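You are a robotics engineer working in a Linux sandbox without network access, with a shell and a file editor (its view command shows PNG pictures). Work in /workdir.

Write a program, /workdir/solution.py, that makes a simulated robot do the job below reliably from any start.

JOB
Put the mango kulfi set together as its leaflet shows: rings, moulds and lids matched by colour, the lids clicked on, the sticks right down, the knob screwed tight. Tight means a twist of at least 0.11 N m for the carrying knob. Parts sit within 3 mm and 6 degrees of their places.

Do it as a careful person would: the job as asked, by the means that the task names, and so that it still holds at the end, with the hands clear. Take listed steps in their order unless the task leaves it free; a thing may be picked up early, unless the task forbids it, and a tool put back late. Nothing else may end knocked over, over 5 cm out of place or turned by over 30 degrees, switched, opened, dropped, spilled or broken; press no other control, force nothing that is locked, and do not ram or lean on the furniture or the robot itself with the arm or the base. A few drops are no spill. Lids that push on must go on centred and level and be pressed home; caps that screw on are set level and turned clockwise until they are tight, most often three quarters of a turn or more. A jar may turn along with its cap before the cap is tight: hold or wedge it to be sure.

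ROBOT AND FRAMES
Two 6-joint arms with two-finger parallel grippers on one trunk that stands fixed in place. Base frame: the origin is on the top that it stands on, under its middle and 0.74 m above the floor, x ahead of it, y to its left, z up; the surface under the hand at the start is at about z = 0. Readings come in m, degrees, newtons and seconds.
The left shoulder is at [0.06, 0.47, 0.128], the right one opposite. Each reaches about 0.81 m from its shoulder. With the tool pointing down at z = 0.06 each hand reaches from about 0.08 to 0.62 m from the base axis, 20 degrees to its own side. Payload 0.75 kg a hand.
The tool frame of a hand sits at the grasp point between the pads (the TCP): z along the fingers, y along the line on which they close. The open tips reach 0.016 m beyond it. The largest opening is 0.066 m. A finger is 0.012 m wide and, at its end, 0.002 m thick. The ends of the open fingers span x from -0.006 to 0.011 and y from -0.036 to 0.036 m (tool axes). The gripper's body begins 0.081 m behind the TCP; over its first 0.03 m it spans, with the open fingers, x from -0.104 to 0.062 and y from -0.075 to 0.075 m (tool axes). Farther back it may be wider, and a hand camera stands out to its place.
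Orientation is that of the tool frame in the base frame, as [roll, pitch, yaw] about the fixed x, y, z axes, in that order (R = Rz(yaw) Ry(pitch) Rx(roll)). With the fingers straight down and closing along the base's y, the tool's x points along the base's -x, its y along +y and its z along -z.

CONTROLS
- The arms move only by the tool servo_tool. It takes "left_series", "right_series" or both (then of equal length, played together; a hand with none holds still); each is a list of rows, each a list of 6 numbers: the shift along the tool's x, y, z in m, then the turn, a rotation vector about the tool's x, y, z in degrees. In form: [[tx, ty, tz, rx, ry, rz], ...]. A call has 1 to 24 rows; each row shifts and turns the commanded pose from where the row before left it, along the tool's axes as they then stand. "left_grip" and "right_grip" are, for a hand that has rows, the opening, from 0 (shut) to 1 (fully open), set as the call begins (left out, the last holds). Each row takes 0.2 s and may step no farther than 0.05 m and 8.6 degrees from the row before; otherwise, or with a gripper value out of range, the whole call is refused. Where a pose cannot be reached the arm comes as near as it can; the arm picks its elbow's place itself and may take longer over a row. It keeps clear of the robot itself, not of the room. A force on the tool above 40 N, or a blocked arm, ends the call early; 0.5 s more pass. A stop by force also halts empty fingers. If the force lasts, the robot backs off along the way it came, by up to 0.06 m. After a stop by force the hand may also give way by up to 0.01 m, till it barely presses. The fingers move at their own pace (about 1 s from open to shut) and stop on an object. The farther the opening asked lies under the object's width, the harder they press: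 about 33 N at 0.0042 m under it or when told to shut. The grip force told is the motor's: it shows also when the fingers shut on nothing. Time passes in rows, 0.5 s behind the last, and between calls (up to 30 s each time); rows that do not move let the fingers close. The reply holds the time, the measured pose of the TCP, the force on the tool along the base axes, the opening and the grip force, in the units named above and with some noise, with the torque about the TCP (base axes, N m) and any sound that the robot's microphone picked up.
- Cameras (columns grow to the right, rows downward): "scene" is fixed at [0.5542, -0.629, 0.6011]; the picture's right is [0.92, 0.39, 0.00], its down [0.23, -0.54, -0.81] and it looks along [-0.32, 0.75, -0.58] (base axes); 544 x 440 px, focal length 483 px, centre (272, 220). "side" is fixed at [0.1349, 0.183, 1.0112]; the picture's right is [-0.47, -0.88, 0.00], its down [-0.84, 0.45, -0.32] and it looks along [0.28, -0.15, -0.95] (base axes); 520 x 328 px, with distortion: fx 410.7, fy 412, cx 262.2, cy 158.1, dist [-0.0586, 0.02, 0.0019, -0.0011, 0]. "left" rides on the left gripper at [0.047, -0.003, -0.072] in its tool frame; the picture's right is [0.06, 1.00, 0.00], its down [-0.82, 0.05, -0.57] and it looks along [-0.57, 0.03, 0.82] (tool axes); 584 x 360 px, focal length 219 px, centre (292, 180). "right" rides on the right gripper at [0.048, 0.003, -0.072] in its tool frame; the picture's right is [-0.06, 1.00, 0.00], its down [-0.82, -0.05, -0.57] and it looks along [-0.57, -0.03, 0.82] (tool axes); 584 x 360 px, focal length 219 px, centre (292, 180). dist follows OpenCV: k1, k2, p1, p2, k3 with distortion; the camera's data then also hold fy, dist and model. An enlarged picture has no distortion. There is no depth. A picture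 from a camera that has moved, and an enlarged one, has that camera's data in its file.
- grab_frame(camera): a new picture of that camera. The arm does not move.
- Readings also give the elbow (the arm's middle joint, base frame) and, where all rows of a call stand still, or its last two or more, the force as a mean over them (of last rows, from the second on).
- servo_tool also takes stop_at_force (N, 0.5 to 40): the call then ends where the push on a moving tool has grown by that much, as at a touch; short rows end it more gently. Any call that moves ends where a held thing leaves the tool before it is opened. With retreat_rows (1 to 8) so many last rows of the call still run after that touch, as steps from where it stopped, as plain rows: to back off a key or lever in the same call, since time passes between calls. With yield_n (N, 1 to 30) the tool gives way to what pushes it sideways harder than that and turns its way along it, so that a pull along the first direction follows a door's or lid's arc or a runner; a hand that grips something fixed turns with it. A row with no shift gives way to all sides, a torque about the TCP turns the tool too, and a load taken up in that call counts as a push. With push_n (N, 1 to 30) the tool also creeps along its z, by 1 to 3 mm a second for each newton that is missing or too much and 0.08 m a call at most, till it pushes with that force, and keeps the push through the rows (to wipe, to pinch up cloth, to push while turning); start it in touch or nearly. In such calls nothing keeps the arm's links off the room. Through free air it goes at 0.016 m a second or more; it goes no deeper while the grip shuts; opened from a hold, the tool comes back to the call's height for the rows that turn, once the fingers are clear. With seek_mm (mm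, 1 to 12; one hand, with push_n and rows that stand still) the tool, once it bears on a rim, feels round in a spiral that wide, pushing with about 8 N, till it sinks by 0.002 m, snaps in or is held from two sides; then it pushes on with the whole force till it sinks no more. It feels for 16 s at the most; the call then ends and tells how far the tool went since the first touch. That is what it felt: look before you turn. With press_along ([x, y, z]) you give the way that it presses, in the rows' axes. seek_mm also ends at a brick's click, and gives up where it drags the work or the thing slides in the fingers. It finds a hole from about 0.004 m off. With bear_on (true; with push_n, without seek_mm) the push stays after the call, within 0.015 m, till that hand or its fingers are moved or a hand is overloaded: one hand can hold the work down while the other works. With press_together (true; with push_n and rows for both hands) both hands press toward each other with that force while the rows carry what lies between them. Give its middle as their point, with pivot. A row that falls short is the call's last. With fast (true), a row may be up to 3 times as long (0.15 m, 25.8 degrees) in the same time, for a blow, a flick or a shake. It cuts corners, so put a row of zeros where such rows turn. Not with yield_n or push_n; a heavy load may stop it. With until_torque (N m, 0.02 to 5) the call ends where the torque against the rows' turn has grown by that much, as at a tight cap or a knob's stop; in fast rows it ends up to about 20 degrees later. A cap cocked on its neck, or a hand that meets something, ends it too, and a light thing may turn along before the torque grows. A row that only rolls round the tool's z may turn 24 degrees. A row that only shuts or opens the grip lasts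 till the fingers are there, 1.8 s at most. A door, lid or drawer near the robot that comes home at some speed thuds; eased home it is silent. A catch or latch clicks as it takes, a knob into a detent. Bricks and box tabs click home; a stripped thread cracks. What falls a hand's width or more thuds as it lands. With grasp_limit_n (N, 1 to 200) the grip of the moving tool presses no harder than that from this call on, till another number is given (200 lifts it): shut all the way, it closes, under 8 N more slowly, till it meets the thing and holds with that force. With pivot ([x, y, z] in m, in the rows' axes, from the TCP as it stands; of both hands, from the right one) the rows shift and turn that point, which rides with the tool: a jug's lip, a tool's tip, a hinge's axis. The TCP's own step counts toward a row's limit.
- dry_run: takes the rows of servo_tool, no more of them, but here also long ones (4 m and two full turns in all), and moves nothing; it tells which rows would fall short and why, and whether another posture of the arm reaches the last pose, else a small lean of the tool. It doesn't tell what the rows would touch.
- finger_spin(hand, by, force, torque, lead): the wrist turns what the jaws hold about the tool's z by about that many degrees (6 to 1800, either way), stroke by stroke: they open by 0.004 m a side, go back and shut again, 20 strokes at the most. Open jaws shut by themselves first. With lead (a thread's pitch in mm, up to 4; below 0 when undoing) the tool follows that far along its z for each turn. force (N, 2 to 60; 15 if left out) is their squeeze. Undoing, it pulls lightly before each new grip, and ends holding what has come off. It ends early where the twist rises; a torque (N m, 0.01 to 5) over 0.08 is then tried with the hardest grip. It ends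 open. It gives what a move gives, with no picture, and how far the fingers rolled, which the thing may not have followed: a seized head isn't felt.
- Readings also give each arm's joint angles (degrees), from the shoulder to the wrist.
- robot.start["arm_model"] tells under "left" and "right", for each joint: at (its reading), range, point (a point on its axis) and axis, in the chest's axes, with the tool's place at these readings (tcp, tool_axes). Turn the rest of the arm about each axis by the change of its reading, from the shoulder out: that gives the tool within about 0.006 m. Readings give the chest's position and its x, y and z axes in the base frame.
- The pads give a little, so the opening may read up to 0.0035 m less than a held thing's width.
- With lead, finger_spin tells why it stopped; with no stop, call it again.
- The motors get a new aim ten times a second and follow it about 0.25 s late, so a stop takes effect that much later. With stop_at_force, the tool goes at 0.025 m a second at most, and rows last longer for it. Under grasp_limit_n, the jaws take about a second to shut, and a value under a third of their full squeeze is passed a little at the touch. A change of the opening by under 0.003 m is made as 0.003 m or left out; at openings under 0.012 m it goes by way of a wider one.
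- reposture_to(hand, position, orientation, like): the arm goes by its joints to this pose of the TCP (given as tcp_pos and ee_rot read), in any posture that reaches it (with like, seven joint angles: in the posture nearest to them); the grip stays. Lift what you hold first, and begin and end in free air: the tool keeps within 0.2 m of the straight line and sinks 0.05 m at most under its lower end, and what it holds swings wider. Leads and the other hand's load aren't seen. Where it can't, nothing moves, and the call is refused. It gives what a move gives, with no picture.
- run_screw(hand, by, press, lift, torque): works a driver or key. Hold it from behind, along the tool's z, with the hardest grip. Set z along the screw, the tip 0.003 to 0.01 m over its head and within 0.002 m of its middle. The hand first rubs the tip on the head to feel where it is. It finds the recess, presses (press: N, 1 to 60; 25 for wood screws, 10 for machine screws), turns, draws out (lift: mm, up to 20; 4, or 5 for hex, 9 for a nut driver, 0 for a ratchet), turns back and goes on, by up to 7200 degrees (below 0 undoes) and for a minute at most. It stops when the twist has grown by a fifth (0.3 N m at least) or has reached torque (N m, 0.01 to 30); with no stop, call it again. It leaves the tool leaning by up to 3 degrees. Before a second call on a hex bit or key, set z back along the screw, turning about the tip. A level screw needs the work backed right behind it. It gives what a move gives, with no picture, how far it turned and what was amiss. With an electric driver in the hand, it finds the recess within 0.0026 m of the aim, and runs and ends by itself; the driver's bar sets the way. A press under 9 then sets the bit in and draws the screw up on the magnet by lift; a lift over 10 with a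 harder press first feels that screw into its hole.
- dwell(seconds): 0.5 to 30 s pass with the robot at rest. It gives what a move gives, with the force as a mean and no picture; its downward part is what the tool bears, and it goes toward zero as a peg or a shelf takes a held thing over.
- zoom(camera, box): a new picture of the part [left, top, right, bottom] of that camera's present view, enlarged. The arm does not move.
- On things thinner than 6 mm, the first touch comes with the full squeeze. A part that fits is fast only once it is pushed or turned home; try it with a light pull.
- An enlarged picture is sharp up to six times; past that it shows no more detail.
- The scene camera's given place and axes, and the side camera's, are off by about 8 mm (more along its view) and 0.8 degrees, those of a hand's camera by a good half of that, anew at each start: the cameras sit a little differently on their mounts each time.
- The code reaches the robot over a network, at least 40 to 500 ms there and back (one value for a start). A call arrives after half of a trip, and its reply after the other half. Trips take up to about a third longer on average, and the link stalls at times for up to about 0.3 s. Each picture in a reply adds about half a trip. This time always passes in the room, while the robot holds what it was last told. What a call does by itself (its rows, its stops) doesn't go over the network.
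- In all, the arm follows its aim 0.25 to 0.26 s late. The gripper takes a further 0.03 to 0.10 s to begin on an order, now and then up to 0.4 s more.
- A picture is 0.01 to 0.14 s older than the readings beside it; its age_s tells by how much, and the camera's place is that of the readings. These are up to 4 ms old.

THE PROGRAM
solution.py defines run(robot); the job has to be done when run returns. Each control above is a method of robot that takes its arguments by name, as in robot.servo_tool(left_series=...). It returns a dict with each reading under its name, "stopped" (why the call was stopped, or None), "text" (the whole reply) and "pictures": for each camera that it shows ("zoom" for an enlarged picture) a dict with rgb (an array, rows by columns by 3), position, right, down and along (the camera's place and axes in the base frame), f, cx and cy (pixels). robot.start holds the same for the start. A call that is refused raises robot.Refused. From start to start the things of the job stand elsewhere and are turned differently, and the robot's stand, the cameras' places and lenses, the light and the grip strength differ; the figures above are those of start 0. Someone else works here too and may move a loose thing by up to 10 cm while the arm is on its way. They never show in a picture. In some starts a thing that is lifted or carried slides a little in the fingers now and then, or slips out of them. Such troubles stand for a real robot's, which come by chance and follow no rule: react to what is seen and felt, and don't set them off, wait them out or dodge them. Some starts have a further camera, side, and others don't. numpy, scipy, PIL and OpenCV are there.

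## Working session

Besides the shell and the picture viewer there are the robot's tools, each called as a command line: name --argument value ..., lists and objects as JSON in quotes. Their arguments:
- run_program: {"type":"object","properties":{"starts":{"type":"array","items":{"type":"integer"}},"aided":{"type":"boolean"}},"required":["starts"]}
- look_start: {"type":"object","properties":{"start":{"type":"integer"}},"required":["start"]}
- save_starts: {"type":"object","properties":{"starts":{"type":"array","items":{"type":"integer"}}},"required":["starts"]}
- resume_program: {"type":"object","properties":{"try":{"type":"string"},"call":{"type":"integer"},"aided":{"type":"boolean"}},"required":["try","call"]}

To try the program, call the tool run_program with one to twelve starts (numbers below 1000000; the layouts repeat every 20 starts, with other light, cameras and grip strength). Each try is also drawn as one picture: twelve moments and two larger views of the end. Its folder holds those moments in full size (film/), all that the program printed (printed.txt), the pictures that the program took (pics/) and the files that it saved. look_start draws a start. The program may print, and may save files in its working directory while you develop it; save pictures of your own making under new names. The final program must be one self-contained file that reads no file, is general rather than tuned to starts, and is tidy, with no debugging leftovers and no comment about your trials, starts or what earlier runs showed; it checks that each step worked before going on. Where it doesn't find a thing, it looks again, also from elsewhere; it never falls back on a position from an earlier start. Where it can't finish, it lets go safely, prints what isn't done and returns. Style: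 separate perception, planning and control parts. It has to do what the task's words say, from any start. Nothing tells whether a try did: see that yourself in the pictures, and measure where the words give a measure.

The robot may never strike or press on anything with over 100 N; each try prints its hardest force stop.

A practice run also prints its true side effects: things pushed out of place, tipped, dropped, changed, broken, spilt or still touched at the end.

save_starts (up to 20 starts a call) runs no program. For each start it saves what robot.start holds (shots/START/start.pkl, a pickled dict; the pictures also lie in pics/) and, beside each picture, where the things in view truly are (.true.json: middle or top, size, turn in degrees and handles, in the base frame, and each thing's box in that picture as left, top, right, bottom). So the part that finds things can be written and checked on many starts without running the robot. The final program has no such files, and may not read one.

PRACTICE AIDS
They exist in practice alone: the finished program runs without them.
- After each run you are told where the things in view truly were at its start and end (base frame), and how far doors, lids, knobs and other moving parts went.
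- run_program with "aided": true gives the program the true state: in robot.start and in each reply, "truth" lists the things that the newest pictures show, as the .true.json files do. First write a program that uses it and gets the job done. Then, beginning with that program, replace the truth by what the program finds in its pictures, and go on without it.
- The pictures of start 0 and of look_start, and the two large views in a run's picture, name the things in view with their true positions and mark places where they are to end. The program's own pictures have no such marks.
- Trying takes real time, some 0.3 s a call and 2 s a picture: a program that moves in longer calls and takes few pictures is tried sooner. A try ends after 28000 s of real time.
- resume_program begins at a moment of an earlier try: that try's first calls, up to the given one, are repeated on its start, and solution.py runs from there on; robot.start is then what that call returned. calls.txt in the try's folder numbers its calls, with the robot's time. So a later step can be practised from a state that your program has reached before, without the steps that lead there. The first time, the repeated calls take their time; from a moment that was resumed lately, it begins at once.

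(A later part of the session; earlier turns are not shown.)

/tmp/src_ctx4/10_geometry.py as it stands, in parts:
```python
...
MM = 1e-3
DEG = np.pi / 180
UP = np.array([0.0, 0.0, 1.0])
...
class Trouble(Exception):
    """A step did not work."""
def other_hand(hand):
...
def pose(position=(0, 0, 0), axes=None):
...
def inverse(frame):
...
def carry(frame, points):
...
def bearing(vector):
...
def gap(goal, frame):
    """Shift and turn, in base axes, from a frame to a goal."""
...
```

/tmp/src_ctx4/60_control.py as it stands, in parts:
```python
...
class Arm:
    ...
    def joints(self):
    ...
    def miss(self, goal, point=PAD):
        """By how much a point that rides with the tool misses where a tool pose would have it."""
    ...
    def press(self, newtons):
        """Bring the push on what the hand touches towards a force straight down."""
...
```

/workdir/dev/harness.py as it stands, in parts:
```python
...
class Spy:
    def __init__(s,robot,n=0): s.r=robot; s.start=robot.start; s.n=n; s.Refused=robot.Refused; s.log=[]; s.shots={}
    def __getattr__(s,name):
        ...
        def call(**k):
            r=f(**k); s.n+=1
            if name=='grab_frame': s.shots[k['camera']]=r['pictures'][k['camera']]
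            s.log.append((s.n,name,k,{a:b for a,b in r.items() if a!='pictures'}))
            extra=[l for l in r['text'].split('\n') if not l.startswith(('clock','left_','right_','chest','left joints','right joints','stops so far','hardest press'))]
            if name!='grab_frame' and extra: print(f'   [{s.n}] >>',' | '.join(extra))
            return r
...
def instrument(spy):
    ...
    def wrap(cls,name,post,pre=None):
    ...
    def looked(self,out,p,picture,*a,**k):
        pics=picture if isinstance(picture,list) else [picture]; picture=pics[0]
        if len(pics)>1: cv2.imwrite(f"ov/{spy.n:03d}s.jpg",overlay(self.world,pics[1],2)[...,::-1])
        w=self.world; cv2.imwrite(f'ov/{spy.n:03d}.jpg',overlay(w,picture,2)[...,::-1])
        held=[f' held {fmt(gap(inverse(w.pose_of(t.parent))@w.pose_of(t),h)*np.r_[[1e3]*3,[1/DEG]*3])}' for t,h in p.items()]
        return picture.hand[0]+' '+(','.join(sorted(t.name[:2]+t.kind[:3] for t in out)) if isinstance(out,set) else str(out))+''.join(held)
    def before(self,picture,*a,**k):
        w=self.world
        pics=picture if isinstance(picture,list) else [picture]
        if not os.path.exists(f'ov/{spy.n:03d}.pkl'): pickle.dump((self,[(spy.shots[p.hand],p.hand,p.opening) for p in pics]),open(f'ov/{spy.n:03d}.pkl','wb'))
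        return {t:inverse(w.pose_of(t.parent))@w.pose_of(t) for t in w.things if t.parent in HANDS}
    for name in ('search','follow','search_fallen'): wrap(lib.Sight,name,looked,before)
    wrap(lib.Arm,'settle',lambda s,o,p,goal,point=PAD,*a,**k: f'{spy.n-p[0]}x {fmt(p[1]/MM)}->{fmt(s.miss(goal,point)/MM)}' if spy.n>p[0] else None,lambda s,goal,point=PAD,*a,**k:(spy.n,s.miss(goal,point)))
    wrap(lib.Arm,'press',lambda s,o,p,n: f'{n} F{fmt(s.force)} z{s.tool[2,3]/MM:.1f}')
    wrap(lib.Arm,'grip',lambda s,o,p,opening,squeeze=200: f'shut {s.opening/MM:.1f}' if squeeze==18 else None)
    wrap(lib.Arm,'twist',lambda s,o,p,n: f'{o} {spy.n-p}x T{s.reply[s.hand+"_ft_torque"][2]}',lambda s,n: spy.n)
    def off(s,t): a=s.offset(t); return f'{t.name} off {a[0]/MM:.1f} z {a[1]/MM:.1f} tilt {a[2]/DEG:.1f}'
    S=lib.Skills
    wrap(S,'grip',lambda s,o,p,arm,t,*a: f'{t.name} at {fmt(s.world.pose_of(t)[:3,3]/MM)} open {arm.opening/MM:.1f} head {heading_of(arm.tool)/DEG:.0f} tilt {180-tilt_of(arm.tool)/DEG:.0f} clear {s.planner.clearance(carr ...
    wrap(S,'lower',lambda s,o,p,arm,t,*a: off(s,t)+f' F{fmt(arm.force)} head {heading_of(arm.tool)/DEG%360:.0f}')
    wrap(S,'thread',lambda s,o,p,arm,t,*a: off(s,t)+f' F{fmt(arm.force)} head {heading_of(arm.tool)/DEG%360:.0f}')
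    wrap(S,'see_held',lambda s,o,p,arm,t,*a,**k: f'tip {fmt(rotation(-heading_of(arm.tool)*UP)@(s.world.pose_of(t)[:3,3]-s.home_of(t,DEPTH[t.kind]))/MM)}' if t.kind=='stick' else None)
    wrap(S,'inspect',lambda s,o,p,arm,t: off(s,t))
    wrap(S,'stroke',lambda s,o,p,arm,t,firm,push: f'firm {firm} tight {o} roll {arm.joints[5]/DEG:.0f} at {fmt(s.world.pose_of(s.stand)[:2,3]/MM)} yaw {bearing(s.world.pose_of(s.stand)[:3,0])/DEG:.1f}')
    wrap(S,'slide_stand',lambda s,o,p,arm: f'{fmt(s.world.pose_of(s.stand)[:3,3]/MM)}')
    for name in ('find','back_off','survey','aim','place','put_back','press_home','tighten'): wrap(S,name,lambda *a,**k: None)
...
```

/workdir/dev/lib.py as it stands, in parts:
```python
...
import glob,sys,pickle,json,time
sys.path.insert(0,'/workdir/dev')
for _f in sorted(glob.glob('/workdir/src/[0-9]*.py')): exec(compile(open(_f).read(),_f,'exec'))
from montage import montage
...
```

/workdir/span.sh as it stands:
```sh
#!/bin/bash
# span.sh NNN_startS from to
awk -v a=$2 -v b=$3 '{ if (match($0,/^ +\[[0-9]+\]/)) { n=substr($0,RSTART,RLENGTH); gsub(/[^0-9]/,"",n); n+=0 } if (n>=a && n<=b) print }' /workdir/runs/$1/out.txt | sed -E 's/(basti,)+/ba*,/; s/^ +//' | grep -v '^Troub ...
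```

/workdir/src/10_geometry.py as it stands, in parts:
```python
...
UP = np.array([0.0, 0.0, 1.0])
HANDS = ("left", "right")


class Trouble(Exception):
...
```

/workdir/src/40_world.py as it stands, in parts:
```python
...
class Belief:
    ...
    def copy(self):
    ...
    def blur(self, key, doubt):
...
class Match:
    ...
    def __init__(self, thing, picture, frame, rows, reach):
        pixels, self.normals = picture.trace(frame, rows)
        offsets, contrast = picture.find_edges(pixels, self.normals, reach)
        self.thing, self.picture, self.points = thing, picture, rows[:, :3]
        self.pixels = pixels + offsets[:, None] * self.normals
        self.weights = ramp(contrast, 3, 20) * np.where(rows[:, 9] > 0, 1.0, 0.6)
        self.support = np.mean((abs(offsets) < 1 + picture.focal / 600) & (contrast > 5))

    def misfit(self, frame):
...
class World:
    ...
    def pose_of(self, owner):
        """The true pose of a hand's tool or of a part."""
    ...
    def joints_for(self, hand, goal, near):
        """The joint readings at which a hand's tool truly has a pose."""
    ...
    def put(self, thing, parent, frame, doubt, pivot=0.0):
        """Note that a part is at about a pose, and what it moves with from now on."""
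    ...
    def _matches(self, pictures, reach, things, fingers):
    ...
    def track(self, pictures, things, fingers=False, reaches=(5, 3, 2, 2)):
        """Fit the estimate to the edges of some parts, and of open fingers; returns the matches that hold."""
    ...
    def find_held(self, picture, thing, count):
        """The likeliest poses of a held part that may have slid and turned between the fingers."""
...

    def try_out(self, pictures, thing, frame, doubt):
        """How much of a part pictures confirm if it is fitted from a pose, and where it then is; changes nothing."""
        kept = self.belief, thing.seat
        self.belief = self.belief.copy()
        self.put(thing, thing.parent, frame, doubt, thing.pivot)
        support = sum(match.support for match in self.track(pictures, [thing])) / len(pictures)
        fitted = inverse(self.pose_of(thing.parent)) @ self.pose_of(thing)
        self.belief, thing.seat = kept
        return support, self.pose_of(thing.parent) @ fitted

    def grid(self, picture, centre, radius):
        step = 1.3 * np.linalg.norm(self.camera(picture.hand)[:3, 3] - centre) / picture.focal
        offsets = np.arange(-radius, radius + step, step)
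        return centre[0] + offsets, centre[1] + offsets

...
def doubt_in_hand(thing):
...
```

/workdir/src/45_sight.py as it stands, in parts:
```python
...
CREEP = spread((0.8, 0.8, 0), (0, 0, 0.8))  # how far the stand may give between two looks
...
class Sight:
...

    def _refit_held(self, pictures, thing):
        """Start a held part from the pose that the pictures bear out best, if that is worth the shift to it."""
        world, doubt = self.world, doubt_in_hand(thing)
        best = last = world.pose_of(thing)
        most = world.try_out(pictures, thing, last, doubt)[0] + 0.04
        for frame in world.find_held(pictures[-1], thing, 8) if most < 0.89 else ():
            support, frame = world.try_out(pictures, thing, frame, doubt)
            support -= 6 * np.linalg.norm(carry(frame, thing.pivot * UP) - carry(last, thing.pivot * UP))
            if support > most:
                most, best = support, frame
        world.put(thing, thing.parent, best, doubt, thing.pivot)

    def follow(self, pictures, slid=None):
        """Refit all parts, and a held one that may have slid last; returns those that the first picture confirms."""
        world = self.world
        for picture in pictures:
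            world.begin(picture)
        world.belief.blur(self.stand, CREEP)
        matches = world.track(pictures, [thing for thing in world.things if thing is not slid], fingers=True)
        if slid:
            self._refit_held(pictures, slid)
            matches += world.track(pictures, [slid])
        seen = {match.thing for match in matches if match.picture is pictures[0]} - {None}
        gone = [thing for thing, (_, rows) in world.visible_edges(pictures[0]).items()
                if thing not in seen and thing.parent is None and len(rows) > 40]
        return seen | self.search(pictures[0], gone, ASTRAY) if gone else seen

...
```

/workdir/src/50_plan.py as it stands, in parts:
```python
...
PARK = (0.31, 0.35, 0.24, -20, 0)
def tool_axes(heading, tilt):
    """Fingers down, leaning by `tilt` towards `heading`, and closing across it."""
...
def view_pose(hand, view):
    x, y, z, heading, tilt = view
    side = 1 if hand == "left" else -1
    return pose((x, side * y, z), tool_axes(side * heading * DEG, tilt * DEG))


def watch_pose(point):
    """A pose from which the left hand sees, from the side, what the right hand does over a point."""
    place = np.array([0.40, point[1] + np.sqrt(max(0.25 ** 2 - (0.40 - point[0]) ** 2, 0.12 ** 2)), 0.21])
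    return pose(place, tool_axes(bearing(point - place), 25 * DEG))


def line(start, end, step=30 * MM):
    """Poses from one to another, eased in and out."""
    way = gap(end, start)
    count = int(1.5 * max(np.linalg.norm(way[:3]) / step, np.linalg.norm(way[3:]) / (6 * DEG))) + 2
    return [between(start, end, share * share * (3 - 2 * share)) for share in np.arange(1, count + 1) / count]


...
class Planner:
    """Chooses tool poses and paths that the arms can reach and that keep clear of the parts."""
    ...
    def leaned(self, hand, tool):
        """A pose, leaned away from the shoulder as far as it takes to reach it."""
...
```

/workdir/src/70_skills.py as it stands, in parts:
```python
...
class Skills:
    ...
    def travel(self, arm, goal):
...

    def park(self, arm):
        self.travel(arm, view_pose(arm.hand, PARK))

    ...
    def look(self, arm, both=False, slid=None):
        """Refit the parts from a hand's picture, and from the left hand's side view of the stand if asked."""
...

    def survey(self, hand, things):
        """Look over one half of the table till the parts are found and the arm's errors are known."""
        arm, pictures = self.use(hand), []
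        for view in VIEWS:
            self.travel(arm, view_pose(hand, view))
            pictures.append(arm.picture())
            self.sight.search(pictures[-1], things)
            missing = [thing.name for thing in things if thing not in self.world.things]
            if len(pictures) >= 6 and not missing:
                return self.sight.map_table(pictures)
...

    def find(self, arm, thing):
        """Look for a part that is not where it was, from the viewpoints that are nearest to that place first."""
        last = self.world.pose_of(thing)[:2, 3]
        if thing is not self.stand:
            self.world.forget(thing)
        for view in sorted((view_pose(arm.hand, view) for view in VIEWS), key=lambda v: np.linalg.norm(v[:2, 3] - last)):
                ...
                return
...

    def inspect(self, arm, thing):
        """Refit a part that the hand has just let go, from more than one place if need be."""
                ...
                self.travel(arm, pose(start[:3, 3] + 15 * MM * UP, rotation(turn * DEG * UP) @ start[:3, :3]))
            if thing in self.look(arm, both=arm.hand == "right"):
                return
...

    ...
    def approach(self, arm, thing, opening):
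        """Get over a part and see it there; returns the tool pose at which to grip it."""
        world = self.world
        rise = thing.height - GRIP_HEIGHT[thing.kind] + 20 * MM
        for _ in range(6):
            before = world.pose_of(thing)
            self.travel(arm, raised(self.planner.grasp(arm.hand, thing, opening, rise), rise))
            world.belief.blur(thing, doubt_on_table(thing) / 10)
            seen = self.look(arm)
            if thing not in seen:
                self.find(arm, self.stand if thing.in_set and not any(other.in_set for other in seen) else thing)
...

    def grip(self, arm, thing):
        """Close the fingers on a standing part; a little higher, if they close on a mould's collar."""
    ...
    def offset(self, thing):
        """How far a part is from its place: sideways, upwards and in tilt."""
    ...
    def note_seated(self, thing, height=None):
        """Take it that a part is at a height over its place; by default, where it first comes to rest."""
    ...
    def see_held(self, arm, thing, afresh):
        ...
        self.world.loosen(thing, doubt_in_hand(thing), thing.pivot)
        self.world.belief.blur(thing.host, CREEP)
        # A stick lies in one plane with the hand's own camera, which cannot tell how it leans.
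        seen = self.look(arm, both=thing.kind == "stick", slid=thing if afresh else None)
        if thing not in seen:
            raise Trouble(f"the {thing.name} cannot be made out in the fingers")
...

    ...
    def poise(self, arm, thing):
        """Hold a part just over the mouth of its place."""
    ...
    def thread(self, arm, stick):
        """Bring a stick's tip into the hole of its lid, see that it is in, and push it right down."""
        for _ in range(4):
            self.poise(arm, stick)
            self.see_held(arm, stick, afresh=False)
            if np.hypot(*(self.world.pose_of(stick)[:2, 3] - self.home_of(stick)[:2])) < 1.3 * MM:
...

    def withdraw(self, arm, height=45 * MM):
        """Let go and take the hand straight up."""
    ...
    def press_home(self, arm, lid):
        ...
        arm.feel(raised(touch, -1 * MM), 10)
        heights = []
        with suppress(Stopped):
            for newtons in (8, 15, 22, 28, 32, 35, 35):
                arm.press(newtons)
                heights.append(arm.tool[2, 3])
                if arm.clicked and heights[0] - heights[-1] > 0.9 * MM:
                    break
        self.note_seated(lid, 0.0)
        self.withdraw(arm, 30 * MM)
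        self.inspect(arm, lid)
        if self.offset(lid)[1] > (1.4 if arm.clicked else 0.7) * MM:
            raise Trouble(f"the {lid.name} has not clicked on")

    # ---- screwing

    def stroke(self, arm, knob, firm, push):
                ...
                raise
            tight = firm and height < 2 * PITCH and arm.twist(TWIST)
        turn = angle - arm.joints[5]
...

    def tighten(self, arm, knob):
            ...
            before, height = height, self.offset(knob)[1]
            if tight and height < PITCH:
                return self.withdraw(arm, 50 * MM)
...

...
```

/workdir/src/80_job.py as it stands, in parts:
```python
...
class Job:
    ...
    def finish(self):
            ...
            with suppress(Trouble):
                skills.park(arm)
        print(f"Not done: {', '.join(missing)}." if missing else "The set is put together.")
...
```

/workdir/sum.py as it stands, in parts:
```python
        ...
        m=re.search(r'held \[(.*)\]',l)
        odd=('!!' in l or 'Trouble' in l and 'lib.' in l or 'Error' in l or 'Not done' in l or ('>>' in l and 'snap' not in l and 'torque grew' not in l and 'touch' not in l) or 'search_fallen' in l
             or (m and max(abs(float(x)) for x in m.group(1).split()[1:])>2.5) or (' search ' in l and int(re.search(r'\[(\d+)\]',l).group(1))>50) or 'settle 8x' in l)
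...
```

```bash
cd /workdir; cat > /tmp/e3.py <<'E'
def sub(f,a,b,n=1):
    p='/workdir/src/'+f; s=open(p).read(); assert s.count(a)==n,(f,a,s.count(a)); open(p,'w').write(s.replace(a,b))
def between(f,a,b,new):
    p='/workdir/src/'+f; s=open(p).read(); i=s.index(a); j=s.index(b,i); open(p,'w').write(s[:i]+new+s[j:])
W='40_world.py'
sub(W,"        self.support = np.mean((abs(offsets) < 1 + picture.focal / 600) & (contrast > 5))\n","        self.confirmed = (abs(offsets) < 1.4) & (contrast > 5)\n        self.support = self.confirmed.mean()\n")
between(W,'    def try_out','    def grid','''    def try_out(self, pictures, thing, frame, doubt):
        """Fit a part from a pose, changing nothing; returns which of its edge points then hold, and where it is."""
        kept = self.belief, thing.seat
        self.belief = self.belief.copy()
        self.put(thing, thing.parent, frame, doubt, thing.pivot)
        self.track(pictures, [thing])
        confirmed = np.concatenate([[0.0]] + [match.confirmed for match in self._matches(pictures, 2, [thing], False)])
        fitted = inverse(self.pose_of(thing.parent)) @ self.pose_of(thing)
        self.belief, thing.seat = kept
        return confirmed, self.pose_of(thing.parent) @ fitted

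''')
between('45_sight.py','    def _refit_held','    def follow','''    def _refit_held(self, pictures, thing):
        """Start a held part from the pose that the pictures bear out best, if that is worth the shift to it."""
        world, doubt, ends = self.world, doubt_in_hand(thing), np.outer([0, thing.height], UP)
        last = world.pose_of(thing)
        trials = [world.try_out(pictures, thing, last, doubt)]
        if trials[0][0].mean() < 0.8:
            trials += [world.try_out(pictures, thing, frame, doubt)
                       for picture in pictures for frame in world.find_held(picture, thing, 5)]
        merits = [(confirmed - 0.6).sum() / len(trials[0][0])
                  - 6 * np.linalg.norm(carry(frame - last, ends), axis=1).mean() for confirmed, frame in trials]
        world.put(thing, thing.parent, trials[np.argmax(merits)][1], doubt, thing.pivot)

''')
between('50_plan.py','def watch_pose','def line(','''def watch_pose(hand, point):
    """A pose from which a hand sees, from the side, what the other one does over a point."""
    aside = np.sqrt(max(0.25 ** 2 - (0.40 - point[0]) ** 2, 0.12 ** 2))
    place = np.array([0.40, point[1] + SIDE[hand] * aside, 0.21])
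    return pose(place, tool_axes(bearing(point - place), 25 * DEG))


''')
sub('50_plan.py','''    side = 1 if hand == "left" else -1
    return pose((x, side * y, z), tool_axes(side * heading * DEG, tilt * DEG))''','''    return pose((x, SIDE[hand] * y, z), tool_axes(SIDE[hand] * heading * DEG, tilt * DEG))''')
sub('10_geometry.py','HANDS = ("left", "right")\n','HANDS = ("left", "right")\nSIDE = {"left": 1, "right": -1}\n')
K='70_skills.py'
between(K,'    def park','    def survey','''    def station(self, arm, goal):
        """Have an idle hand stand at about a pose."""
        if np.linalg.norm(arm.miss(goal)) > 15 * MM:
            self.travel(arm, goal)

    def park(self, hand):
        self.station(self.arms[hand], view_pose(hand, PARK))

    def use(self, hand):
        """The arm for the next moves; the other one gets out of its way."""
        if self.busy != hand:
            self.park(other_hand(hand))
            self.busy = hand
        return self.arms[hand]

    def watch(self, arm, slid=None):
        """Refit the parts from a hand's picture and the other hand's side view; returns those in the former."""
        other = self.arms[other_hand(arm.hand)]
        self.station(other, watch_pose(other.hand, self.world.pose_of(self.stand)[:3, 3]))
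        return self.sight.follow([arm.picture(), other.picture()], slid)

''')
sub(K,'self.look(arm, both=arm.hand == "right")','self.watch(arm)')
sub(K,'seen = self.look(arm)\n','seen = self.sight.follow([arm.picture()])\n')
sub(K,'''        self.world.belief.blur(thing.host, CREEP)
        # A stick lies in one plane with the hand's own camera, which cannot tell how it leans.
        seen = self.look(arm, both=thing.kind == "stick", slid=thing if afresh else None)
''','''        seen = self.watch(arm, thing if afresh else None)
''')
sub(K,'''        for _ in range(4):
            self.poise(arm, stick)
''','''        self.world.belief.blur(stick.host, CREEP)
        for _ in range(4):
            self.poise(arm, stick)
''')
sub(K,'''        last = self.world.pose_of(thing)[:2, 3]
''','''        last = self.world.pose_of(thing)[:2, 3]
        self.park(other_hand(arm.hand))
''')
sub(K,'''        world = self.world
        self.grip(arm, self.stand)
''','''        world = self.world
        self.park(other_hand(arm.hand))
        self.grip(arm, self.stand)
''')
between(K,'        heights = []','    # ---- screwing','''        with suppress(Stopped):
            for newtons in (8, 15, 22, 28, 32, 35, 35):
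                arm.press(newtons)
                if arm.clicked and newtons > 20:
                    break
        self.note_seated(lid, 0.0)
        self.withdraw(arm, 30 * MM)
        self.inspect(arm, lid)
        if self.offset(lid)[1] > (2.5 if arm.clicked else 0.9) * MM:
            raise Trouble(f"the {lid.name} has not clicked on")

''')
sub(K,"tight = firm and height < 2 * PITCH and","tight = firm and height < THREAD / 2 and")
sub(K,"if tight and height < PITCH:","if tight and height < 2 * PITCH:")
sub('80_job.py',"skills.park(arm)","skills.park(arm.hand)")
E
python3 /tmp/e3.py; python3 - <<'E'
import sys; sys.path.insert(0,'/workdir/dev')
from ed import *
H='/workdir/dev/harness.py'
sub(H,"    wrap(lib.Arm,'settle'","""    def tried(s,o,p,*a): spy.tried.append(f'{100*o[0].mean():.0f}/{len(o[0])}')
    wrap(lib.World,'try_out',tried)
    wrap(lib.Arm,'settle'""")
sub(H,"s.shots={}","s.shots={}; s.tried=[]")
sub(H,"+''.join(held)","+''.join(held)+' '+' '.join(spy.tried.pop(0) for _ in range(len(spy.tried)))")
sub(H,"if t.kind=='stick' else None","if t.kind!='mould' else None")
E
cat > /tmp/t.py <<'E'
import sys; sys.path.insert(0,'/workdir/dev')
from lib import *
sight,pics=look('/workdir/runs/028_start50/ov/578.pkl'); w=sight.world; t=[t for t in w.things if t.parent=='left'][0]
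h=inverse(w.pose_of('left'))@w.pose_of(t); sight.follow(pics,t); print(gap(inverse(w.pose_of('left'))@w.pose_of(t),h)*np.r_[[1e3]*3,[1/DEG]*3])
P=Planner(w)
for y in (0,.02,.04):
  for x in (.17,.2):
    g=watch_pose('right',np.array([x,y,0])); l=P.leaned('right',g); q=w.joints_for('right',l,w.joints['right']); print(g[:3,3],gap(l,g)[3:]/DEG,q/DEG)
print(w.chains['right'].limits/DEG)
E
python3 /tmp/t.py; sed -i 's/held \\\[(.\*)\\\]/held \\[(.*?)\\]/' sum.py; grep -n "held" sum.py | head -2
```

```text
[ 0.097  0.156 -1.193 -0.061 -0.212  0.   ]
[ 0.4  -0.12  0.21] [0. 0. 0.] [  37.989   35.759   44.041   20.642  108.855 -107.999]
[ 0.4  -0.15  0.21] [0. 0. 0.] [  34.626   26.988   58.886   20.7    100.883 -104.938]
[ 0.4  -0.1   0.21] [ 2.21  -2.029 -0.   ] [  39.555   36.874   41.91    21.05   106.423 -107.271]
[ 0.4  -0.13  0.21] [0. 0. 0.] [  36.528   30.026   53.874   21.085  101.917 -102.343]
[ 0.4  -0.08  0.21] [ 5.278 -4.599 -0.   ] [  40.995   36.981   41.7     21.417  102.298 -107.457]
[ 0.4  -0.11  0.21] [0. 0. 0.] [ 38.342  33.546  47.901  21.498 103.41  -99.612]
[[-175.  175.]
 [-104.   70.]
 [   2.  178.]
 [-175.  175.]
 [-105.  126.]
 [-175.  175.]]
6:        m=re.search(r'held \[(.*?)\]',l)
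9:        if odd: out.append(re.sub(r'follow (.) \S* held',r'follow \1 held',l.strip())[:170])
```

run_program --starts '[50,55,57,58]'

```text
start 50: the program ran to its end; ended at 1221 s after 686 calls; force stops 0; side effects: none; picture: runs/029_start50/film.png
truly, at the start (base frame, m): kulfi stand middle [0.385, 0.063, 0.047], turned -16.0 degrees; red kulfi mould middle [0.447, 0.314, 0.045], turned -89.0 degrees; yellow kulfi mould middle [0.356, 0.353, 0.045], turned -89.0 degrees; green kulfi mould middle [0.446, 0.394, 0.045], turned -89.0 degrees; blue kulfi mould middle [0.448, 0.234, 0.045], turned -89.0 degrees; white kulfi mould middle [0.358, 0.273, 0.045], turned -89.0 degrees; bamboo stick middle [0.456, -0.106, 0.069], turned -93.0 degrees; bamboo stick middle [0.454, -0.151, 0.069], turned -93.0 degrees; bamboo stick middle [0.451, -0.196, 0.069], turned -93.0 degrees; bamboo stick middle [0.449, -0.241, 0.069], turned -93.0 degrees; bamboo stick middle [0.446, -0.286, 0.069], turned -93.0 degrees; red mould lid middle [0.352, -0.271, 0.015], turned -93.0 degrees; yellow mould lid middle [0.361, -0.111, 0.015], turned -93.0 degrees; green mould lid middle [0.274, -0.147, 0.015], turned -93.0 degrees; blue mould lid middle [0.356, -0.191, 0.015], turned -93.0 degrees; white mould lid middle [0.269, -0.227, 0.015], turned -93.0 degrees
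truly, at the end (base frame, m): kulfi stand middle [0.194, 0.018, 0.047], turned -7.0 degrees; red kulfi mould middle [0.187, -0.036, 0.055], turned -142.0 degrees; yellow kulfi mould middle [0.245, -0.005, 0.055], turned -135.0 degrees; green kulfi mould middle [0.233, 0.06, 0.055], turned -143.0 degrees; blue kulfi mould middle [0.168, 0.067, 0.055], turned -140.0 degrees; white kulfi mould middle [0.14, 0.008, 0.055], turned -138.0 degrees; bamboo stick middle [0.233, 0.059, 0.083], turned -11.0 degrees; bamboo stick middle [0.169, 0.068, 0.083], turned -5.0 degrees; bamboo stick middle [0.246, -0.005, 0.083], turned -15.0 degrees; bamboo stick middle [0.141, 0.008, 0.083], turned 16.0 degrees; bamboo stick middle [0.188, -0.036, 0.083], turned -10.0 degrees; red mould lid middle [0.187, -0.036, 0.095], turned -27.0 degrees; yellow mould lid middle [0.245, -0.005, 0.095], turned -118.0 degrees; green mould lid middle [0.233, 0.06, 0.095], turned -52.0 degrees; blue mould lid middle [0.168, 0.067, 0.095], turned -146.0 degrees; white mould lid middle [0.14, 0.008, 0.095], turned -34.0 degrees

start 55: the program ran to its end; ended at 1035 s after 623 calls; force stops 0; side effects: none; picture: runs/029_start55/film.png
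truly, at the start (base frame, m): kulfi stand middle [0.373, 0.046, 0.047], turned -78.0 degrees; red kulfi mould middle [0.412, 0.309, 0.045], turned -94.0 degrees; yellow kulfi mould middle [0.325, 0.355, 0.045], turned -94.0 degrees; green kulfi mould middle [0.417, 0.389, 0.045], turned -94.0 degrees; blue kulfi mould middle [0.406, 0.229, 0.045], turned -94.0 degrees; white kulfi mould middle [0.319, 0.275, 0.045], turned -94.0 degrees; bamboo stick middle [0.439, -0.113, 0.069], turned -88.0 degrees; bamboo stick middle [0.44, -0.158, 0.069], turned -88.0 degrees; bamboo stick middle [0.442, -0.203, 0.069], turned -88.0 degrees; bamboo stick middle [0.443, -0.248, 0.069], turned -88.0 degrees; bamboo stick middle [0.444, -0.293, 0.069], turned -88.0 degrees; red mould lid middle [0.349, -0.286, 0.015], turned -88.0 degrees; yellow mould lid middle [0.345, -0.126, 0.015], turned -88.0 degrees; green mould lid middle [0.261, -0.168, 0.015], turned -88.0 degrees; blue mould lid middle [0.347, -0.206, 0.015], turned -88.0 degrees; white mould lid middle [0.263, -0.248, 0.015], turned -88.0 degrees
truly, at the end (base frame, m): kulfi stand middle [0.171, 0.016, 0.047], turned -70.0 degrees; red kulfi mould middle [0.12, -0.003, 0.055], turned -158.0 degrees; yellow kulfi mould middle [0.175, -0.04, 0.055], turned -152.0 degrees; green kulfi mould middle [0.226, 0.001, 0.055], turned -153.0 degrees; blue kulfi mould middle [0.202, 0.062, 0.055], turned -133.0 degrees; white kulfi mould middle [0.137, 0.059, 0.055], turned -136.0 degrees; bamboo stick middle [0.202, 0.061, 0.083], turned -12.0 degrees; bamboo stick middle [0.137, 0.058, 0.083], turned -9.0 degrees; bamboo stick middle [0.227, 0.001, 0.083], turned -2.0 degrees; bamboo stick middle [0.12, -0.003, 0.083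], turned -7.0 degrees; bamboo stick middle [0.175, -0.039, 0.083], turned -14.0 degrees; red mould lid middle [0.12, -0.003, 0.095], turned -1.0 degrees; yellow mould lid middle [0.175, -0.04, 0.095], turned -25.0 degrees; green mould lid middle [0.226, 0.001, 0.095], turned -79.0 degrees; blue mould lid middle [0.202, 0.062, 0.095], turned -121.0 degrees; white mould lid middle [0.137, 0.059, 0.095], turned -88.0 degrees

start 57: the program ran to its end; ended at 1043 s after 619 calls; force stops 0; side effects: none; picture: runs/029_start57/film.png
truly, at the start (base frame, m): kulfi stand middle [0.336, 0.063, 0.047], turned -57.0 degrees; red kulfi mould middle [0.45, 0.33, 0.045], turned -90.0 degrees; yellow kulfi mould middle [0.36, 0.37, 0.045], turned -90.0 degrees; green kulfi mould middle [0.45, 0.41, 0.045], turned -90.0 degrees; blue kulfi mould middle [0.45, 0.25, 0.045], turned -90.0 degrees; white kulfi mould middle [0.36, 0.29, 0.045], turned -90.0 degrees; bamboo stick middle [0.455, -0.11, 0.069], turned -90.0 degrees; bamboo stick middle [0.455, -0.155, 0.069], turned -90.0 degrees; bamboo stick middle [0.455, -0.2, 0.069], turned -90.0 degrees; bamboo stick middle [0.455, -0.245, 0.069], turned -90.0 degrees; bamboo stick middle [0.455, -0.29, 0.069], turned -90.0 degrees; red mould lid middle [0.36, -0.28, 0.015], turned -90.0 degrees; yellow mould lid middle [0.36, -0.12, 0.015], turned -90.0 degrees; green mould lid middle [0.275, -0.16, 0.015], turned -90.0 degrees; blue mould lid middle [0.36, -0.2, 0.015], turned -90.0 degrees; white mould lid middle [0.275, -0.24, 0.015], turned -90.0 degrees
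truly, at the end (base frame, m): kulfi stand middle [0.179, 0.012, 0.047], turned -55.0 degrees; red kulfi mould middle [0.134, -0.019, 0.055], turned -152.0 degrees; yellow kulfi mould middle [0.196, -0.042, 0.055], turned -143.0 degrees; green kulfi mould middle [0.234, 0.011, 0.055], turned -151.0 degrees; blue kulfi mould middle [0.198, 0.064, 0.055], turned -133.0 degrees; white kulfi mould middle [0.136, 0.046, 0.055], turned -136.0 degrees; bamboo stick middle [0.198, 0.064, 0.083], turned -9.0 degrees; bamboo stick middle [0.136, 0.046, 0.083], turned -4.0 degrees; bamboo stick middle [0.235, 0.01, 0.083], turned 1.0 degrees; bamboo stick middle [0.134, -0.018, 0.083], turned -4.0 degrees; bamboo stick middle [0.197, -0.041, 0.083], turned -13.0 degrees; red mould lid middle [0.134, -0.019, 0.095], turned 13.0 degrees; yellow mould lid middle [0.196, -0.042, 0.095], turned -21.0 degrees; green mould lid middle [0.234, 0.011, 0.095], turned -63.0 degrees; blue mould lid middle [0.198, 0.064, 0.095], turned -99.0 degrees; white mould lid middle [0.136, 0.046, 0.095], turned -68.0 degrees

start 58: the program ran to its end; ended at 1088 s after 627 calls; force stops 0; side effects: none; picture: runs/029_start58/film.png
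truly, at the start (base frame, m): kulfi stand middle [0.305, 0.06, 0.047], turned 31.0 degrees; red kulfi mould middle [0.439, 0.331, 0.045], turned -89.0 degrees; yellow kulfi mould middle [0.349, 0.37, 0.045], turned -89.0 degrees; green kulfi mould middle [0.438, 0.411, 0.045], turned -89.0 degrees; blue kulfi mould middle [0.44, 0.251, 0.045], turned -89.0 degrees; white kulfi mould middle [0.35, 0.29, 0.045], turned -89.0 degrees; bamboo stick middle [0.455, -0.11, 0.069], turned -90.0 degrees; bamboo stick middle [0.455, -0.155, 0.069], turned -90.0 degrees; bamboo stick middle [0.455, -0.2, 0.069], turned -90.0 degrees; bamboo stick middle [0.455, -0.245, 0.069], turned -90.0 degrees; bamboo stick middle [0.455, -0.29, 0.069], turned -90.0 degrees; red mould lid middle [0.36, -0.28, 0.015], turned -90.0 degrees; yellow mould lid middle [0.36, -0.12, 0.015], turned -90.0 degrees; green mould lid middle [0.275, -0.16, 0.015], turned -90.0 degrees; blue mould lid middle [0.36, -0.2, 0.015], turned -90.0 degrees; white mould lid middle [0.275, -0.24, 0.015], turned -90.0 degrees
truly, at the end (base frame, m): kulfi stand middle [0.188, 0.012, 0.047], turned 28.0 degrees; red kulfi mould middle [0.214, -0.036, 0.055], turned -153.0 degrees; yellow kulfi mould middle [0.243, 0.021, 0.055], turned -148.0 degrees; green kulfi mould middle [0.195, 0.067, 0.055], turned -161.0 degrees; blue kulfi mould middle [0.139, 0.037, 0.055], turned -153.0 degrees; white kulfi mould middle [0.149, -0.027, 0.055], turned -145.0 degrees; bamboo stick middle [0.196, 0.067, 0.083], turned -14.0 degrees; bamboo stick middle [0.244, 0.022, 0.083], turned -21.0 degrees; bamboo stick middle [0.138, 0.036, 0.083], turned 4.0 degrees; bamboo stick middle [0.214, -0.036, 0.083], turned -23.0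 degrees; bamboo stick middle [0.149, -0.027, 0.083], turned -16.0 degrees; red mould lid middle [0.214, -0.036, 0.095], turned -48.0 degrees; yellow mould lid middle [0.243, 0.021, 0.095], turned -81.0 degrees; green mould lid middle [0.195, 0.067, 0.095], turned -62.0 degrees; blue mould lid middle [0.139, 0.037, 0.095], turned -105.0 degrees; white mould lid middle [0.149, -0.027, 0.095], turned -68.0 degrees
```

```bash
cd /workdir; python3 sum.py 029 14; for r in runs/029_*; do echo -n "${r#runs/} "; grep -E "inspect black knob|stroke firm" $r/out.txt | sed -E 's/.*inspect black knob off ([-0-9.]+) z ([-0-9.]+) tilt.*/\2/; s/.*firm (.).* tight (.)[a-z]* roll ([-0-9]+).*/(\1\2\3)/' | tr '\n' ' '; echo; grep -oE "\] [0-9]+/[0-9]+" $r/out.txt | tr -d ']\n'; echo; done; grep -h "grip .*mould at" runs/029_*/out.txt | awk '{printf "%s ",$10}'; grep -hc "shut" runs/029_*/out.txt
```

```text
# 029_start50 OK == step 18 done at call 682, 309s  [192.4 18.2 -0.0] 
     [69] !! see_held: the red mould cannot be made out in the fingers
     [74] follow l held [-0.8 -0.2 5.4 0.2 -0.6 -0.0] 77/183 85/183 68/159 49/178 51/153 42/161 77/185 44/167 30/166 29/234 31/198 (3s)
     [196] search r grlid  (3s)
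     [207] search r blkno held [0.0 0.0 -0.0 -0.0 0.0 0.0] 89/161 (4s)
     [211] search r ststa held [-0.0 0.0 0.0 0.0 -0.0 -0.0]  (3s)
     [216] search r  held [0.0 0.0 0.0 -0.0 -0.0 -0.0] 87/163 (4s)
     [216] follow r held [0.0 -0.0 -0.8 -0.0 3.3 0.0]  (5s)
     [220] search r ststa held [0.0 0.0 -0.0 0.0 0.0 -0.0]  (3s)
     [225] search r  held [-0.0 0.0 0.0 0.0 -0.0 0.0] 86/160 (4s)
     [229] search r ststa held [0.0 0.0 -0.0 0.0 0.0 -0.0]  (3s)
     [234] search r  held [0.0 -0.0 0.0 -0.0 0.0 -0.0] 88/160 (4s)
     [238] search r ststa held [0.0 0.0 -0.0 0.0 0.0 -0.0]  (3s)
     [243] search r ststa held [-0.0 0.0 0.0 0.0 -0.0 -0.0] 85/160 (4s)
# 029_start55 OK == step 18 done at call 619, 275s  [179.5 14.3 -0.0] 
     [1] >> head pan, tilt: [4.2, 46.9]
     [2] >> head pan, tilt: [4.2, 46.9]
     [4] >> head pan, tilt: [4.2, 46.9]
     [6] >> head pan, tilt: [4.2, 46.9]
     [8] >> head pan, tilt: [4.2, 46.9]
     [10] >> head pan, tilt: [4.2, 46.9]
     [12] >> head pan, tilt: [4.2, 46.9]
     [14] >> head pan, tilt: [4.2, 46.9]
     [15] >> head pan, tilt: [4.2, 46.9]
     [17] >> head pan, tilt: [4.2, 46.9]
     [19] >> head pan, tilt: [4.2, 46.9]
     [21] >> head pan, tilt: [4.2, 46.9]
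     [23] >> head pan, tilt: [4.2, 46.9]
     [25] >> head pan, tilt: [4.2, 46.9]
     ... 428 more
# 029_start57 OK == step 18 done at call 615, 287s  [180.9 16.5 0.0] 
     [86] follow l held [-0.8 0.0 6.0 -0.0 0.3 0.0] 78/187 93/182 69/140 59/145 49/204 47/154 81/188 41/216 33/227 63/176 36/233 (3s)
     [174] search r bllid,yelid  (3s)
     [262] follow r held [2.0 0.0 0.5 -0.4 3.5 0.1] 61/174 89/176 47/158 58/176 47/167 30/194 30/192 26/212 29/191 28/199 90/176 (4s)
     [522] follow l held [0.8 0.7 -3.8 -0.5 -0.3 0.0] 98/111
# 029_start58 OK == step 18 done at call 623, 323s  [180.7 16.0 -0.0] 
     [177] search r bllid,grlid,yelid
     [524] follow l held [0.3 -0.7 -2.6 0.6 -0.6 -0.0] 89/104
     [548] search l ststa  (5s)
029_start50 7.2 6.7 (FF-150) 5.6 (FF-150) 4.7 (FF-149) 3.6 (FF-150) 2.6 (FF-150) 1.5 (FF-150) 0.3 (TF-150) -0.5 (TF78) -0.7 (TT146) 
 89/180 77/183 87/195 92/177 91/192 92/180 89/161 87/163 86/160 88/160 85/160 91/190 91/186 92/161 93/174 97/138 98/129 97/130 96/124 98/124 92/92
029_start55 6.9 6.3 (FF-149) 5.2 (FF-149) 3.9 (FF-149) 2.9 (FF-149) 1.9 (FF-149) 0.9 (FF-149) -0.2 (TF-150) -0.6 (TF64) -0.7 (TT145) 
 91/181 87/188 93/179 89/180 90/171 91/185 94/182 93/184 95/152 94/176 92/138 93/128 97/134 91/127 95/129 95/106
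029_start57 7.4 6.6 (FF-149) 5.5 (FF-150) 4.4 (FF-150) 3.3 (FF-150) 2.2 (FF-150) 1.0 (FF-150) -0.0 (TF-150) -0.1 (TF68) -0.3 (TT139) 
 96/189 78/187 90/182 93/198 90/180 97/188 94/157 94/172 61/174 85/177 92/171 92/180 94/138 95/128 88/139 97/126 95/129 98/111
029_start58 6.7 7.1 (FF-150) 5.5 (TF-149) 4.5 (FF-150) 3.3 (FF-150) 2.2 (FF-150) 1.1 (FF-150) 0.1 (TF-150) -0.7 (TF47) -0.2 (TT145) 
 90/183 88/175 90/188 92/173 91/180 90/146 94/163 86/146 89/183 93/163 93/130 88/129 94/122 95/126 91/121 89/104
34.6 34.6 34.9 34.6 34.2 34.5 34.7 34.6 34.8 35.0 34.4 34.4 34.4 34.6 34.4 34.9 34.9 34.6 34.9 34.6 6
5
5
5
```

```bash
cd /workdir; sed -i "s/'stops so far',/'stops so far','head pan',/" dev/harness.py; sed -i "s/and 'touch' not in l)/and 'touch' not in l and 'head pan' not in l)/" sum.py; python3 sum.py 029 | grep -A8 start55; ./span.sh 029_start50 60 76; ./span.sh 029_start50 192 250; ./span.sh 029_start58 536 556; cd runs/029_start50/ov;  python3 ../../../montage.py /workdir/view/m.png 2 0.65 069.jpg 069s.jpg 207.jpg 207s.jpg 216.jpg 216s.jpg ../../029_start58/ov/548.jpg ../../029_start58/ov/548s.jpg
```

```text
# 029_start55 OK == step 18 done at call 619, 275s  [179.5 14.3 -0.0] 
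     [524] follow l held [1.0 0.8 -2.6 -0.6 -0.3 0.0] 95/106
# 029_start57 OK == step 18 done at call 615, 287s  [180.9 16.5 0.0] 
     [86] follow l held [-0.8 0.0 6.0 -0.0 0.3 0.0] 78/187 93/182 69/140 59/145 49/204 47/154 81/188 41/216 33/227 63/176 36/233 (3s)
     [174] search r bllid,yelid  (3s)
     [262] follow r held [2.0 0.0 0.5 -0.4 3.5 0.1] 61/174 89/176 47/158 58/176 47/167 30/194 30/192 26/212 29/191 28/199 90/176 (4s)
     [522] follow l held [0.8 0.7 -3.8 -0.5 -0.3 0.0] 98/111
# 029_start58 OK == step 18 done at call 623, 323s  [180.7 16.0 -0.0] 
     [177] search r bllid,grlid,yelid
[61] follow l remou,ststa,whlid,yelid held [-1.7 -0.1 1.3 0.1 -0.7 -0.0] 89/180 
[65] settle 3x [-3.2 -0.6 0.4]->[-0.4 0.2 1.8] 
[67] press 8 F[-0.2 -0.5 8.4] z106.2 
[69] follow l grlid,ststa,whlid held [2.1 -0.5 0.7 0.5 1.6 -0.1]  
[69] !! see_held: the red mould cannot be made out in the fingers
[74] follow l remou,ststa,whlid,yelid held [-0.8 -0.2 5.4 0.2 -0.6 -0.0] 77/183 85/183 68/159 49/178 51/153 42/161 77/185 44/167 30/166 29/234 31/198 
[192] follow l ba*,bllid,blmou,grlid,grmou,relid,remou,ststa,whlid,whmou,yelid,yemou  
[192] inspect blue mould off 0.6 z -0.4 tilt 0.6 
== step 7 done at call 192, 42s
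[196] search r grlid  (3s)
[196] follow r bllid,grlid,yelid  (3s)
[200] settle 1x [-0.8 -0.4 -1.5]->[-0.2 0.1 0.4] 
[201] grip green lid at [270.4 -148.6 9.8] open 43.6 head 57 tilt 18 clear 21 
[207] search r blkno held [0.0 0.0 -0.0 -0.0 0.0 0.0] 89/161 (4s)
[207] follow r blkno,grlid held [0.0 -0.1 0.3 0.1 -0.3 -0.0]  (4s)
[207] see_held tip [-0.3 -1.1 9.3] 
[211] search r ststa held [-0.0 0.0 0.0 0.0 -0.0 -0.0]  (3s)
[216] search r  held [0.0 0.0 0.0 -0.0 -0.0 -0.0] 87/163 (4s)
[216] follow r blkno,grlid held [0.0 -0.0 -0.8 -0.0 3.3 0.0]  (5s)
[216] see_held tip [-1.3 -1.3 13.2] 
[220] search r ststa held [0.0 0.0 -0.0 0.0 0.0 -0.0]  (3s)
[225] search r  held [-0.0 0.0 0.0 0.0 -0.0 0.0] 86/160 (4s)
[225] follow r blkno,grlid held [-0.1 0.0 0.2 -0.1 -0.1 0.1]  (5s)
[225] see_held tip [-0.3 0.2 12.0] 
[229] search r ststa held [0.0 0.0 -0.0 0.0 0.0 -0.0]  (3s)
[234] search r  held [0.0 -0.0 0.0 -0.0 0.0 -0.0] 88/160 (4s)
[234] follow r blkno,grlid held [0.2 -0.0 -0.2 -0.0 -0.0 0.0]  (5s)
[234] see_held tip [-0.4 -0.7 10.8] 
[238] search r ststa held [0.0 0.0 -0.0 0.0 0.0 -0.0]  (3s)
[243] search r ststa held [-0.0 0.0 0.0 0.0 -0.0 -0.0] 85/160 (4s)
[243] follow r blkno,grlid,ststa,yemou held [0.0 -0.0 0.0 0.0 -0.1 -0.0]  (5s)
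[243] see_held tip [-1.9 1.2 5.4] 
[246] press 8 F[-1.1 -4.1 9.1] z100.9 
[248] follow r blkno,grlid,grmou,ststa,whmou,yemou held [-0.1 0.0 0.1 -0.0 -0.1 0.0]  
[248] see_held tip [1.9 -0.8 -10.5] 
[248] lower green lid off 2.0 z 1.5 tilt 0.4 F[-1.1 -4.1 9.1] head 102 
[536] follow l ba*,blkno,bllid,grlid,relid,ststa,whlid,yelid  
[536] inspect black knob off 0.6 z 6.7 tilt 0.3 
[538] follow l ba*,blkno,bllid,grlid,relid,ststa,whlid,yelid  
[543] press 5 F[0.5 -2.3 0.6] z175.9 
[548] search l ststa  (5s)
[548] follow l ba*,blkno,ststa,whlid  (5s)
[548] inspect black knob off 0.8 z 7.1 tilt 1.3 
[548] stroke firm False tight False roll -150 at [182.7 14.7] yaw 158.7 
[550] settle 1x [-2.4 1.2 0.2]->[0.1 0.5 -1.7] 
[552] press 5 F[1.1 -4.5 7.7] z177.9 
```

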